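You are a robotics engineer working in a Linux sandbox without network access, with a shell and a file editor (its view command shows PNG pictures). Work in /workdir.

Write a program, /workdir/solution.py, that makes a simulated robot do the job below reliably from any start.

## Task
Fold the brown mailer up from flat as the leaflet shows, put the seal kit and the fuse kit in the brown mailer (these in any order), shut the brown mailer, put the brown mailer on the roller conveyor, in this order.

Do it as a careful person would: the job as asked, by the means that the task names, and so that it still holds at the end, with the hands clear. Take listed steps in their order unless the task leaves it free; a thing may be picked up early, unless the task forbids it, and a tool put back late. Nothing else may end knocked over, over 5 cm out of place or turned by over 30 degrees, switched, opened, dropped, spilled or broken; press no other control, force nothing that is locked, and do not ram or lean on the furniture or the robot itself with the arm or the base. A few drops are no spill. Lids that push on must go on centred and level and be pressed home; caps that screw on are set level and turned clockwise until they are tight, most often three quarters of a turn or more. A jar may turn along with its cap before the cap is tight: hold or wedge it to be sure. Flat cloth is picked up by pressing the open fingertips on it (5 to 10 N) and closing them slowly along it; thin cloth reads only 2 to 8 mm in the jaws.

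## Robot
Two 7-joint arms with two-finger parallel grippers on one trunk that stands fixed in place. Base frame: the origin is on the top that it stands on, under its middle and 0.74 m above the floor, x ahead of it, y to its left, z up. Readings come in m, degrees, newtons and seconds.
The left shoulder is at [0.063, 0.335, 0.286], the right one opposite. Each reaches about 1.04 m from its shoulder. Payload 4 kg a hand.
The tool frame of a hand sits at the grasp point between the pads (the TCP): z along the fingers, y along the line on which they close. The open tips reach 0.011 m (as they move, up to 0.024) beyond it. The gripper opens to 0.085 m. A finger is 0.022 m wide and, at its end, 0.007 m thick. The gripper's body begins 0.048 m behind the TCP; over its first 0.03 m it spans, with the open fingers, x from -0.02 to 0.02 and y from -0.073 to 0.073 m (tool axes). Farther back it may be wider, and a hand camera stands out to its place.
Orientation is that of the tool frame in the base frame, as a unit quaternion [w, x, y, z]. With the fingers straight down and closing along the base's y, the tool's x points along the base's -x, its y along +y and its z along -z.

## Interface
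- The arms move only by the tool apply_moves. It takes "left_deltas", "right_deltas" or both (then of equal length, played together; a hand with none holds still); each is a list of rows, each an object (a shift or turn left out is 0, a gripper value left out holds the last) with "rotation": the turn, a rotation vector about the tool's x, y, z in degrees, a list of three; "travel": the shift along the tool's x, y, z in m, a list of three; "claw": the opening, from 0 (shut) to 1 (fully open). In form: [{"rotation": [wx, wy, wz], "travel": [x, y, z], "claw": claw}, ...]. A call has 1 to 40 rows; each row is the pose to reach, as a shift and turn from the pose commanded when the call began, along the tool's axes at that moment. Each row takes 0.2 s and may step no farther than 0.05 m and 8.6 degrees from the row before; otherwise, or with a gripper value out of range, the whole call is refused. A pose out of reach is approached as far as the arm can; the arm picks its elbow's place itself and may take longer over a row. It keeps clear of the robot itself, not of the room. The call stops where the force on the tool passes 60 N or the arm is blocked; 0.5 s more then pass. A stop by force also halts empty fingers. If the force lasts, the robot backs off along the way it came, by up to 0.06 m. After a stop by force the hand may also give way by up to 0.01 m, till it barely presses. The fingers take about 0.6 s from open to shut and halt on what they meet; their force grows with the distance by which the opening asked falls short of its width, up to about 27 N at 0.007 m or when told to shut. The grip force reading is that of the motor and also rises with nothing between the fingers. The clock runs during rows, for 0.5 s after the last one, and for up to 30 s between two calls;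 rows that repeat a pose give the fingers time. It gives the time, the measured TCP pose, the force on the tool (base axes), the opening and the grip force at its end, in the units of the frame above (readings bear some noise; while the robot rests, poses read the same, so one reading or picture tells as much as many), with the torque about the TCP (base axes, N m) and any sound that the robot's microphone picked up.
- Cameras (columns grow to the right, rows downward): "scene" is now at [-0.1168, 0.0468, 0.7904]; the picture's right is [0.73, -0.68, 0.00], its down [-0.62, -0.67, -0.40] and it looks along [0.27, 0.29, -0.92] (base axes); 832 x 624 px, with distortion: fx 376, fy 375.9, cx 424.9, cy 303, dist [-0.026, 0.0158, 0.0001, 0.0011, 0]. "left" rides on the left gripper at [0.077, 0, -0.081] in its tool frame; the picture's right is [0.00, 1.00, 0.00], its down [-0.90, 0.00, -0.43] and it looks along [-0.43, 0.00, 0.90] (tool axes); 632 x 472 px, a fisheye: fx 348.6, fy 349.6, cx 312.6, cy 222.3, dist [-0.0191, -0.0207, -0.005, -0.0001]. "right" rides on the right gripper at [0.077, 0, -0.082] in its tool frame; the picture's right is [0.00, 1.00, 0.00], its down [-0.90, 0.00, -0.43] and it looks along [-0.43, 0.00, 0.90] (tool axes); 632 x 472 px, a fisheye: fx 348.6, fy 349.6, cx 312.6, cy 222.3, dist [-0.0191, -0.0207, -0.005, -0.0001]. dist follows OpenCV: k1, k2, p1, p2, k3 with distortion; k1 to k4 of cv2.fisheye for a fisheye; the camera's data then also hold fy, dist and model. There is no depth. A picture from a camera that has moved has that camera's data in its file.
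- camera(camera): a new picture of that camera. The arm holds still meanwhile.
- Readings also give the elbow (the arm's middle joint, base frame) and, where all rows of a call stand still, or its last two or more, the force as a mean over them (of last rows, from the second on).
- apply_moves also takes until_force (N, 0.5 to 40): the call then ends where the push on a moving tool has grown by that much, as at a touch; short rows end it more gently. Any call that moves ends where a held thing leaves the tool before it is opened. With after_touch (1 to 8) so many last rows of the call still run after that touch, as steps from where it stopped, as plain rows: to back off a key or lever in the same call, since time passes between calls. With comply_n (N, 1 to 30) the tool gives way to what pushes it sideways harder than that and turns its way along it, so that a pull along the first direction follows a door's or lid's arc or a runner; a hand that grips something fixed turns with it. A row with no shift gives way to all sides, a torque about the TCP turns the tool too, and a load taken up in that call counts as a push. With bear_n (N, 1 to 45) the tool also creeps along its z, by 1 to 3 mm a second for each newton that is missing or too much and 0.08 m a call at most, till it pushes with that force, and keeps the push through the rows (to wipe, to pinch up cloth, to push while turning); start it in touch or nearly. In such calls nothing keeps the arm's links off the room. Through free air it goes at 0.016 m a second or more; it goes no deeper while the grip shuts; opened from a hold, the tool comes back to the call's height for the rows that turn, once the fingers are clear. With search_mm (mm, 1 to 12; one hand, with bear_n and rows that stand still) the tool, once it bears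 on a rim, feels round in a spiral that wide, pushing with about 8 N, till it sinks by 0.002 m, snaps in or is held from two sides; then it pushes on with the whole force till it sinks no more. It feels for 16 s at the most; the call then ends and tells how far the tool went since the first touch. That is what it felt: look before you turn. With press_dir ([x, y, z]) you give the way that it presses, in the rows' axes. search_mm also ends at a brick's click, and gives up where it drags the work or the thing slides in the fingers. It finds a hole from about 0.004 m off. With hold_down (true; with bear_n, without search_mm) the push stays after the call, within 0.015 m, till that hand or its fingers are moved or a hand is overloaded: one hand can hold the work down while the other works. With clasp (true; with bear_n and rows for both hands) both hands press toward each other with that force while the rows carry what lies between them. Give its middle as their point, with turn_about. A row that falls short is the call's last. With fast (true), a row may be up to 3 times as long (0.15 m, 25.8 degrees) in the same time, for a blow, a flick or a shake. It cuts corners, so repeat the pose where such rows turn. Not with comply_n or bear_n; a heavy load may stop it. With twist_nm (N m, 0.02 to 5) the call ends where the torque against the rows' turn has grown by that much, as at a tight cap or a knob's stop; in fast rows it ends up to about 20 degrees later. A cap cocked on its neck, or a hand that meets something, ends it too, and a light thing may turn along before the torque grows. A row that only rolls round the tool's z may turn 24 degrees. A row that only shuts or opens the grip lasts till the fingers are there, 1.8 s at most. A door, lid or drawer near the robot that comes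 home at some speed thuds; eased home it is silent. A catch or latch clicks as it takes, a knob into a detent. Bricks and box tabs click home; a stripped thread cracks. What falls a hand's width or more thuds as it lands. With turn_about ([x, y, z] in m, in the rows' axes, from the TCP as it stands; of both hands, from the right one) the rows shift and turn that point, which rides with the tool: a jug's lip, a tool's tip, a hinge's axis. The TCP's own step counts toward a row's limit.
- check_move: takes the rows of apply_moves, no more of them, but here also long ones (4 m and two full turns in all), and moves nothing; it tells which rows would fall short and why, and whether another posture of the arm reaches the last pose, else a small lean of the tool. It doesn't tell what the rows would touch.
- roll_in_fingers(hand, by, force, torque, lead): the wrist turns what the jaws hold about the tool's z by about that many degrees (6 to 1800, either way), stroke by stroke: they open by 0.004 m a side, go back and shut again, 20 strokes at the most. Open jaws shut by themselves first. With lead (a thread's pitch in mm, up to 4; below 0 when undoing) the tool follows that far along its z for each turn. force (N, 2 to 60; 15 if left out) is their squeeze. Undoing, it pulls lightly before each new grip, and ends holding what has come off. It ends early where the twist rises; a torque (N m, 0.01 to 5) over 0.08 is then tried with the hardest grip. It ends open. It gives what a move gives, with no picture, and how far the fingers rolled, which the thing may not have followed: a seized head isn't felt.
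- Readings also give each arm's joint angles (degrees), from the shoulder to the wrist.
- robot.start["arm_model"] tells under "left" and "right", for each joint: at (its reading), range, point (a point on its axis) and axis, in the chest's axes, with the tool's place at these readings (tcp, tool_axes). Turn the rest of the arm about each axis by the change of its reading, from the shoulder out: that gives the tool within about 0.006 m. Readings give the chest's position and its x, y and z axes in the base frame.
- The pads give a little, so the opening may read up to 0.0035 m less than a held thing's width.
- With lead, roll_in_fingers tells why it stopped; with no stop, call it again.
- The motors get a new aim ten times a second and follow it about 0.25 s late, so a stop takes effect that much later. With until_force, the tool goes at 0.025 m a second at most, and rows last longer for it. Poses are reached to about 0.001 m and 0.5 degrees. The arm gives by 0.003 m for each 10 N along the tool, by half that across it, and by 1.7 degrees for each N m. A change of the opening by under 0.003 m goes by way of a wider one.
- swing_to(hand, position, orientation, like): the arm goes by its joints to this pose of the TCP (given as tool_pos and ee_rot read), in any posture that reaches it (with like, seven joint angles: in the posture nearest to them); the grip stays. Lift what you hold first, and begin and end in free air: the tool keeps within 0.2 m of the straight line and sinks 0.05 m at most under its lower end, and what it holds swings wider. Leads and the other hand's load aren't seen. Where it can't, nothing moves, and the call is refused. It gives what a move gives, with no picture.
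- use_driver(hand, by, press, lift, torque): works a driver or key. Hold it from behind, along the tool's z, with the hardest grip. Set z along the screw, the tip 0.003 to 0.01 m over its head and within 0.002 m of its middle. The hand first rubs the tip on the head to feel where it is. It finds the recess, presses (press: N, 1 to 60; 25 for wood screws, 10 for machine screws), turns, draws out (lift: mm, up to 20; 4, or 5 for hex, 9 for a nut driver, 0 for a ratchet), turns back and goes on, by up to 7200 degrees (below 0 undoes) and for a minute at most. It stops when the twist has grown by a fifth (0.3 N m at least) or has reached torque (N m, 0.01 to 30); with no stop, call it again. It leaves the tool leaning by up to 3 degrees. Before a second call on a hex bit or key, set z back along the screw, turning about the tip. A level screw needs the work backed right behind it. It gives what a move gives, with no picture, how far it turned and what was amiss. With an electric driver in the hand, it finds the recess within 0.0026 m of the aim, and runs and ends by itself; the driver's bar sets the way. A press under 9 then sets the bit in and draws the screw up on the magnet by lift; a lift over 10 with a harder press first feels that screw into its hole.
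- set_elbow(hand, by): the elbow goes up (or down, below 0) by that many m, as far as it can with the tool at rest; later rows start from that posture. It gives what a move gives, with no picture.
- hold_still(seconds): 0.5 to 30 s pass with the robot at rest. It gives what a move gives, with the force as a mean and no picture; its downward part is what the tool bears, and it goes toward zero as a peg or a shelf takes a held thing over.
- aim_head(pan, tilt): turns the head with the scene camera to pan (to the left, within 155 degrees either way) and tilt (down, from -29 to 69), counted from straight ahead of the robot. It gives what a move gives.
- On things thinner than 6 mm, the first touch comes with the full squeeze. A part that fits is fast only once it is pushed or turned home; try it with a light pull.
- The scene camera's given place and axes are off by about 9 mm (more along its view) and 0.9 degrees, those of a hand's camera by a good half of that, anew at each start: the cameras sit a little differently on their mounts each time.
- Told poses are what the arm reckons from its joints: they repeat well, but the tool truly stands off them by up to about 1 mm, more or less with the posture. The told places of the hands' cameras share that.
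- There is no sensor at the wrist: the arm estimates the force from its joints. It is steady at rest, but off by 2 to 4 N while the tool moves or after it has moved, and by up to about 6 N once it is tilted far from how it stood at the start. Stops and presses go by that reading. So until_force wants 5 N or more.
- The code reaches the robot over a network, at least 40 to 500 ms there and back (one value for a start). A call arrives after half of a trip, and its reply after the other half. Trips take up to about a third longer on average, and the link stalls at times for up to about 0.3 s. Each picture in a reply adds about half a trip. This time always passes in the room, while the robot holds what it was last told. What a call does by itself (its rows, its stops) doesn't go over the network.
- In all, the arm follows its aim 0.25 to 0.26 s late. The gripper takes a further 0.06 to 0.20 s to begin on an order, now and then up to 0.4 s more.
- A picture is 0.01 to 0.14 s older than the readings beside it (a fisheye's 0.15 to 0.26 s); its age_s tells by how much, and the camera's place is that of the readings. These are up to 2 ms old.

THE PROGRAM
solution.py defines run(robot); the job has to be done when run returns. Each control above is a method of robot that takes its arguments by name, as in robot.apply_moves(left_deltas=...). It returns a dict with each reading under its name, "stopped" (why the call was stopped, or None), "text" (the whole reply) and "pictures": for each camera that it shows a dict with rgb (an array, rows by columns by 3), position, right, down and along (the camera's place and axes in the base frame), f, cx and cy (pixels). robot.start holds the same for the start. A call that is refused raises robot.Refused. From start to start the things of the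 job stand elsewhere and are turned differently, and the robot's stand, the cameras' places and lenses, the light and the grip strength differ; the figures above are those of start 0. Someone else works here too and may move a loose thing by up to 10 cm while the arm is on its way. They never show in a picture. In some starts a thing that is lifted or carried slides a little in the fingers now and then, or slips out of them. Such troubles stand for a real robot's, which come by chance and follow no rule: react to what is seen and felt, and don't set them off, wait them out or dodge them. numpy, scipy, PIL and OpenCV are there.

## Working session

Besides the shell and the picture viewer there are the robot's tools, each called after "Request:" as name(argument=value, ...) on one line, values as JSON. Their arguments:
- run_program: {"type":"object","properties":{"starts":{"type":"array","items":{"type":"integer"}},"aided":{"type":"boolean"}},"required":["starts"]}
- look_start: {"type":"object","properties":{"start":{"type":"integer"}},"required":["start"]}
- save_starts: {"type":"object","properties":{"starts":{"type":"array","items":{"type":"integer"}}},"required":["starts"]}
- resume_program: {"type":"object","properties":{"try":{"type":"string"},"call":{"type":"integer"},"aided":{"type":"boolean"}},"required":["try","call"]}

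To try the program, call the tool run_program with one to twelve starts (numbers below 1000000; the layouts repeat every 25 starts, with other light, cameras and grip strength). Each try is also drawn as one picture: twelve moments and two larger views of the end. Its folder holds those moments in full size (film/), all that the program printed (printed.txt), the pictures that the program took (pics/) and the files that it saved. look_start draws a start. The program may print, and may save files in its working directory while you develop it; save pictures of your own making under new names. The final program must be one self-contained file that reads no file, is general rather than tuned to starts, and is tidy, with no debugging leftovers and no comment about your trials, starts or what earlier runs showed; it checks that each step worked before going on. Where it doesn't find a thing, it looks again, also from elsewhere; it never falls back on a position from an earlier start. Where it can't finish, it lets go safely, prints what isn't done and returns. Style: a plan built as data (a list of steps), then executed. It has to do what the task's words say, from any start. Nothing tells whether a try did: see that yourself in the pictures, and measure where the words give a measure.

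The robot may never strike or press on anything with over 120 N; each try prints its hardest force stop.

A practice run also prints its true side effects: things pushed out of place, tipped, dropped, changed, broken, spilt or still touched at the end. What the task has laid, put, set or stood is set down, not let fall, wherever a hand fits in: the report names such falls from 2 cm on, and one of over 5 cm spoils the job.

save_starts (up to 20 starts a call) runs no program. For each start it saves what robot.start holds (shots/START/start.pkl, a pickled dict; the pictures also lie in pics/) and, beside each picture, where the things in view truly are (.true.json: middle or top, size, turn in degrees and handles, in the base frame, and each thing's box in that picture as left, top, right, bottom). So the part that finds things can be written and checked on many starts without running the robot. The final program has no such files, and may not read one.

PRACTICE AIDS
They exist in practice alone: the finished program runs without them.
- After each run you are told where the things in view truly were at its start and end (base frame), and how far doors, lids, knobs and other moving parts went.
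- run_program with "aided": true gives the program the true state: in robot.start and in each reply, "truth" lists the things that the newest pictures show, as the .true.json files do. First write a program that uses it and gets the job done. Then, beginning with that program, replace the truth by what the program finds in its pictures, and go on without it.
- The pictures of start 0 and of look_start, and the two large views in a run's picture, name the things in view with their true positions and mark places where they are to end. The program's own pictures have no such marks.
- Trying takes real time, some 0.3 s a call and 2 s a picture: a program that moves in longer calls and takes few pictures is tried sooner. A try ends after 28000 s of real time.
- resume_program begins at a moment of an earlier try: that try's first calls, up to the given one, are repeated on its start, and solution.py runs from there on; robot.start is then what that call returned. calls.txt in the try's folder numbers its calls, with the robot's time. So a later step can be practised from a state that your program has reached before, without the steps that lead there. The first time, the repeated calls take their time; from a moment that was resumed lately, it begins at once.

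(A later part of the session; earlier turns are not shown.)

View /workdir/w/a.png

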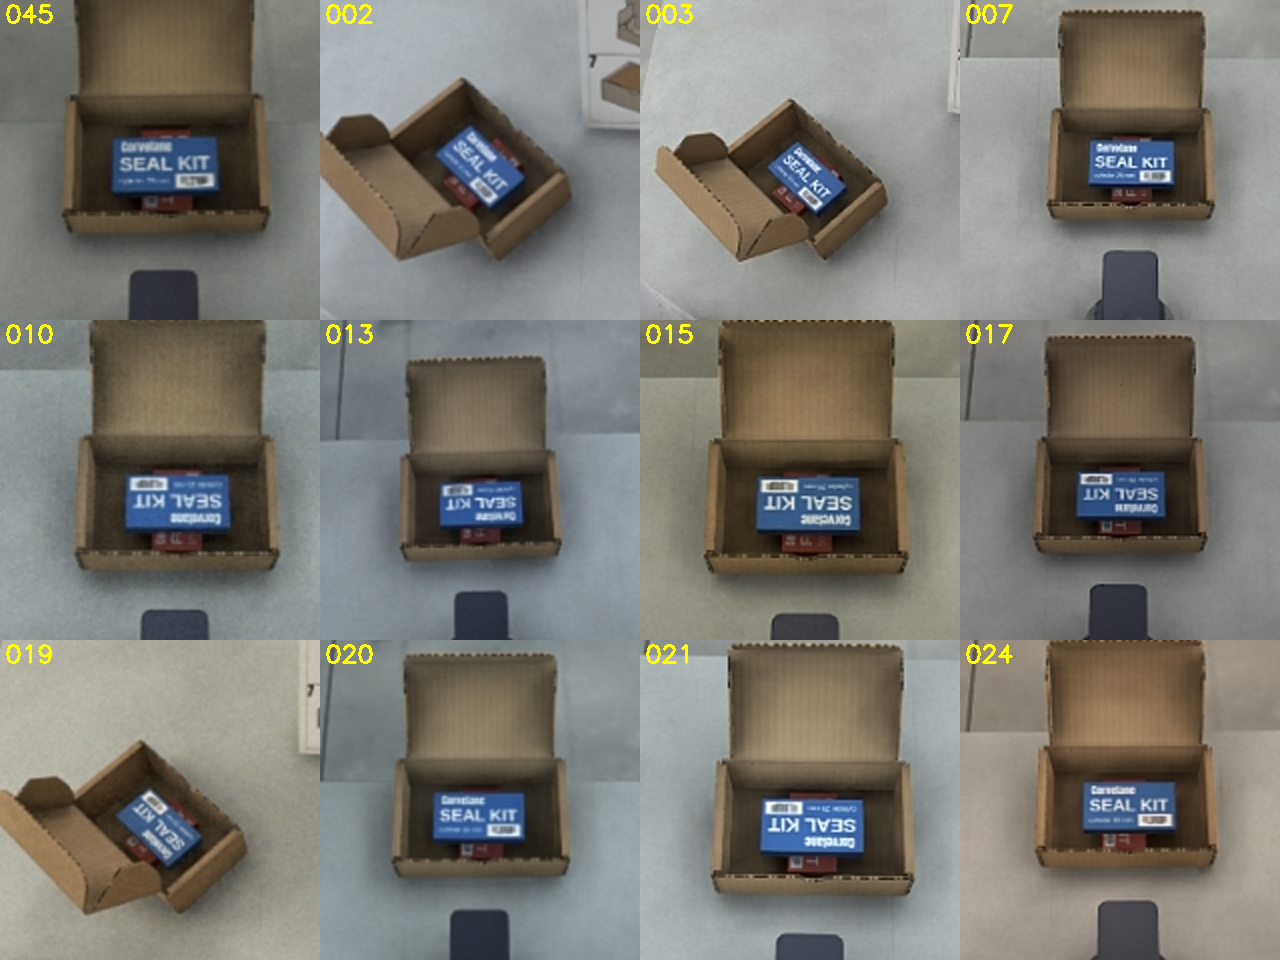

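View /workdir/runs/055_start9017/film.png

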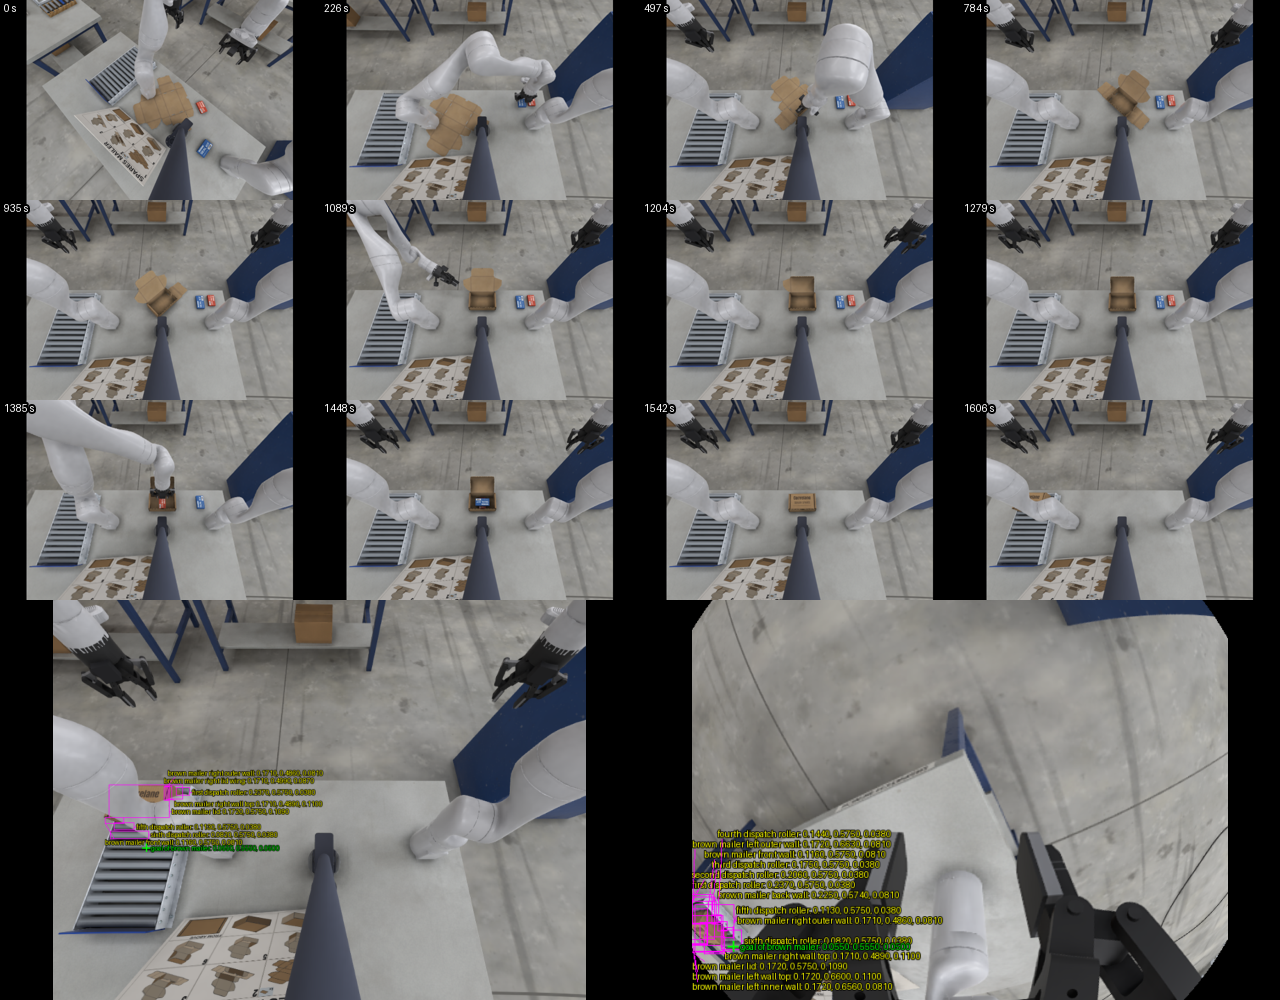

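```bash
cd /workdir; cmp solution.py runs/055_start9017/solution.py && echo same; grep -nE "open\(|pickle|truth|imwrite|imread|\.save\(|sleep|TODO|debug|import " solution.py; grep -n "print(" solution.py; grep -nE "#" solution.py | grep -v -- "-----" | cut -c1-170; cat runs/055_*/printed.txt | sort | uniq -c
```

```text
same
6:import itertools
7:from typing import Callable, NamedTuple
9:import cv2
10:import numpy as np
11:from scipy.optimize import least_squares
12:from scipy.spatial.transform import Rotation
1548:            print(f"Could not {what}: {trouble}.")
1562:        print("The mailer is folded, packed, shut and on the conveyor.")
1564:        print(f"Stopped: {trouble}. Not done: {'; '.join(step.says for step in plan) or 'the whole job'}.")
170:# Upright posts of the robot: x, y, radius, bottom, top.
815:# Card keeps about 0.6 of a fold that is held for a while, so each crease is taken well beyond its place.
1147:FOLLOW = 0.6    # the part of a stroke by which the blank goes along
1189:# A push on the flat blank turns it about a point beyond its centre, the nearer the longer the push's lever is.
1255:    shift: float    # of the grip, along the kit
1256:    lean: float     # of the hand, along the kit
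1257:    tilt: float     # of the hand, across the kit
1439:    parking: list       # where the kits wait, the farther spot first
1440:    parking_via: tuple  # the spot they are carried over on the way there, if any
1441:    turning: list       # edge and push, heading to be reached, way
1442:    front: tuple        # hand, way
1443:    back: tuple         # hand, way
1444:    ears: list          # hand, side, way
1445:    sides: list         # hand, side, way
1446:    tuck: tuple         # hand, side, way
1447:    wings: list         # hand, side, way
1448:    packing: list       # way
1449:    shutting: tuple     # hand, side, way
1450:    carrying: list      # the spots that the shut mailer is carried over
      1 Could not put the fuse kit in the mailer: the fingers came down on the fuse kit.
     12 The mailer is folded, packed, shut and on the conveyor.
```

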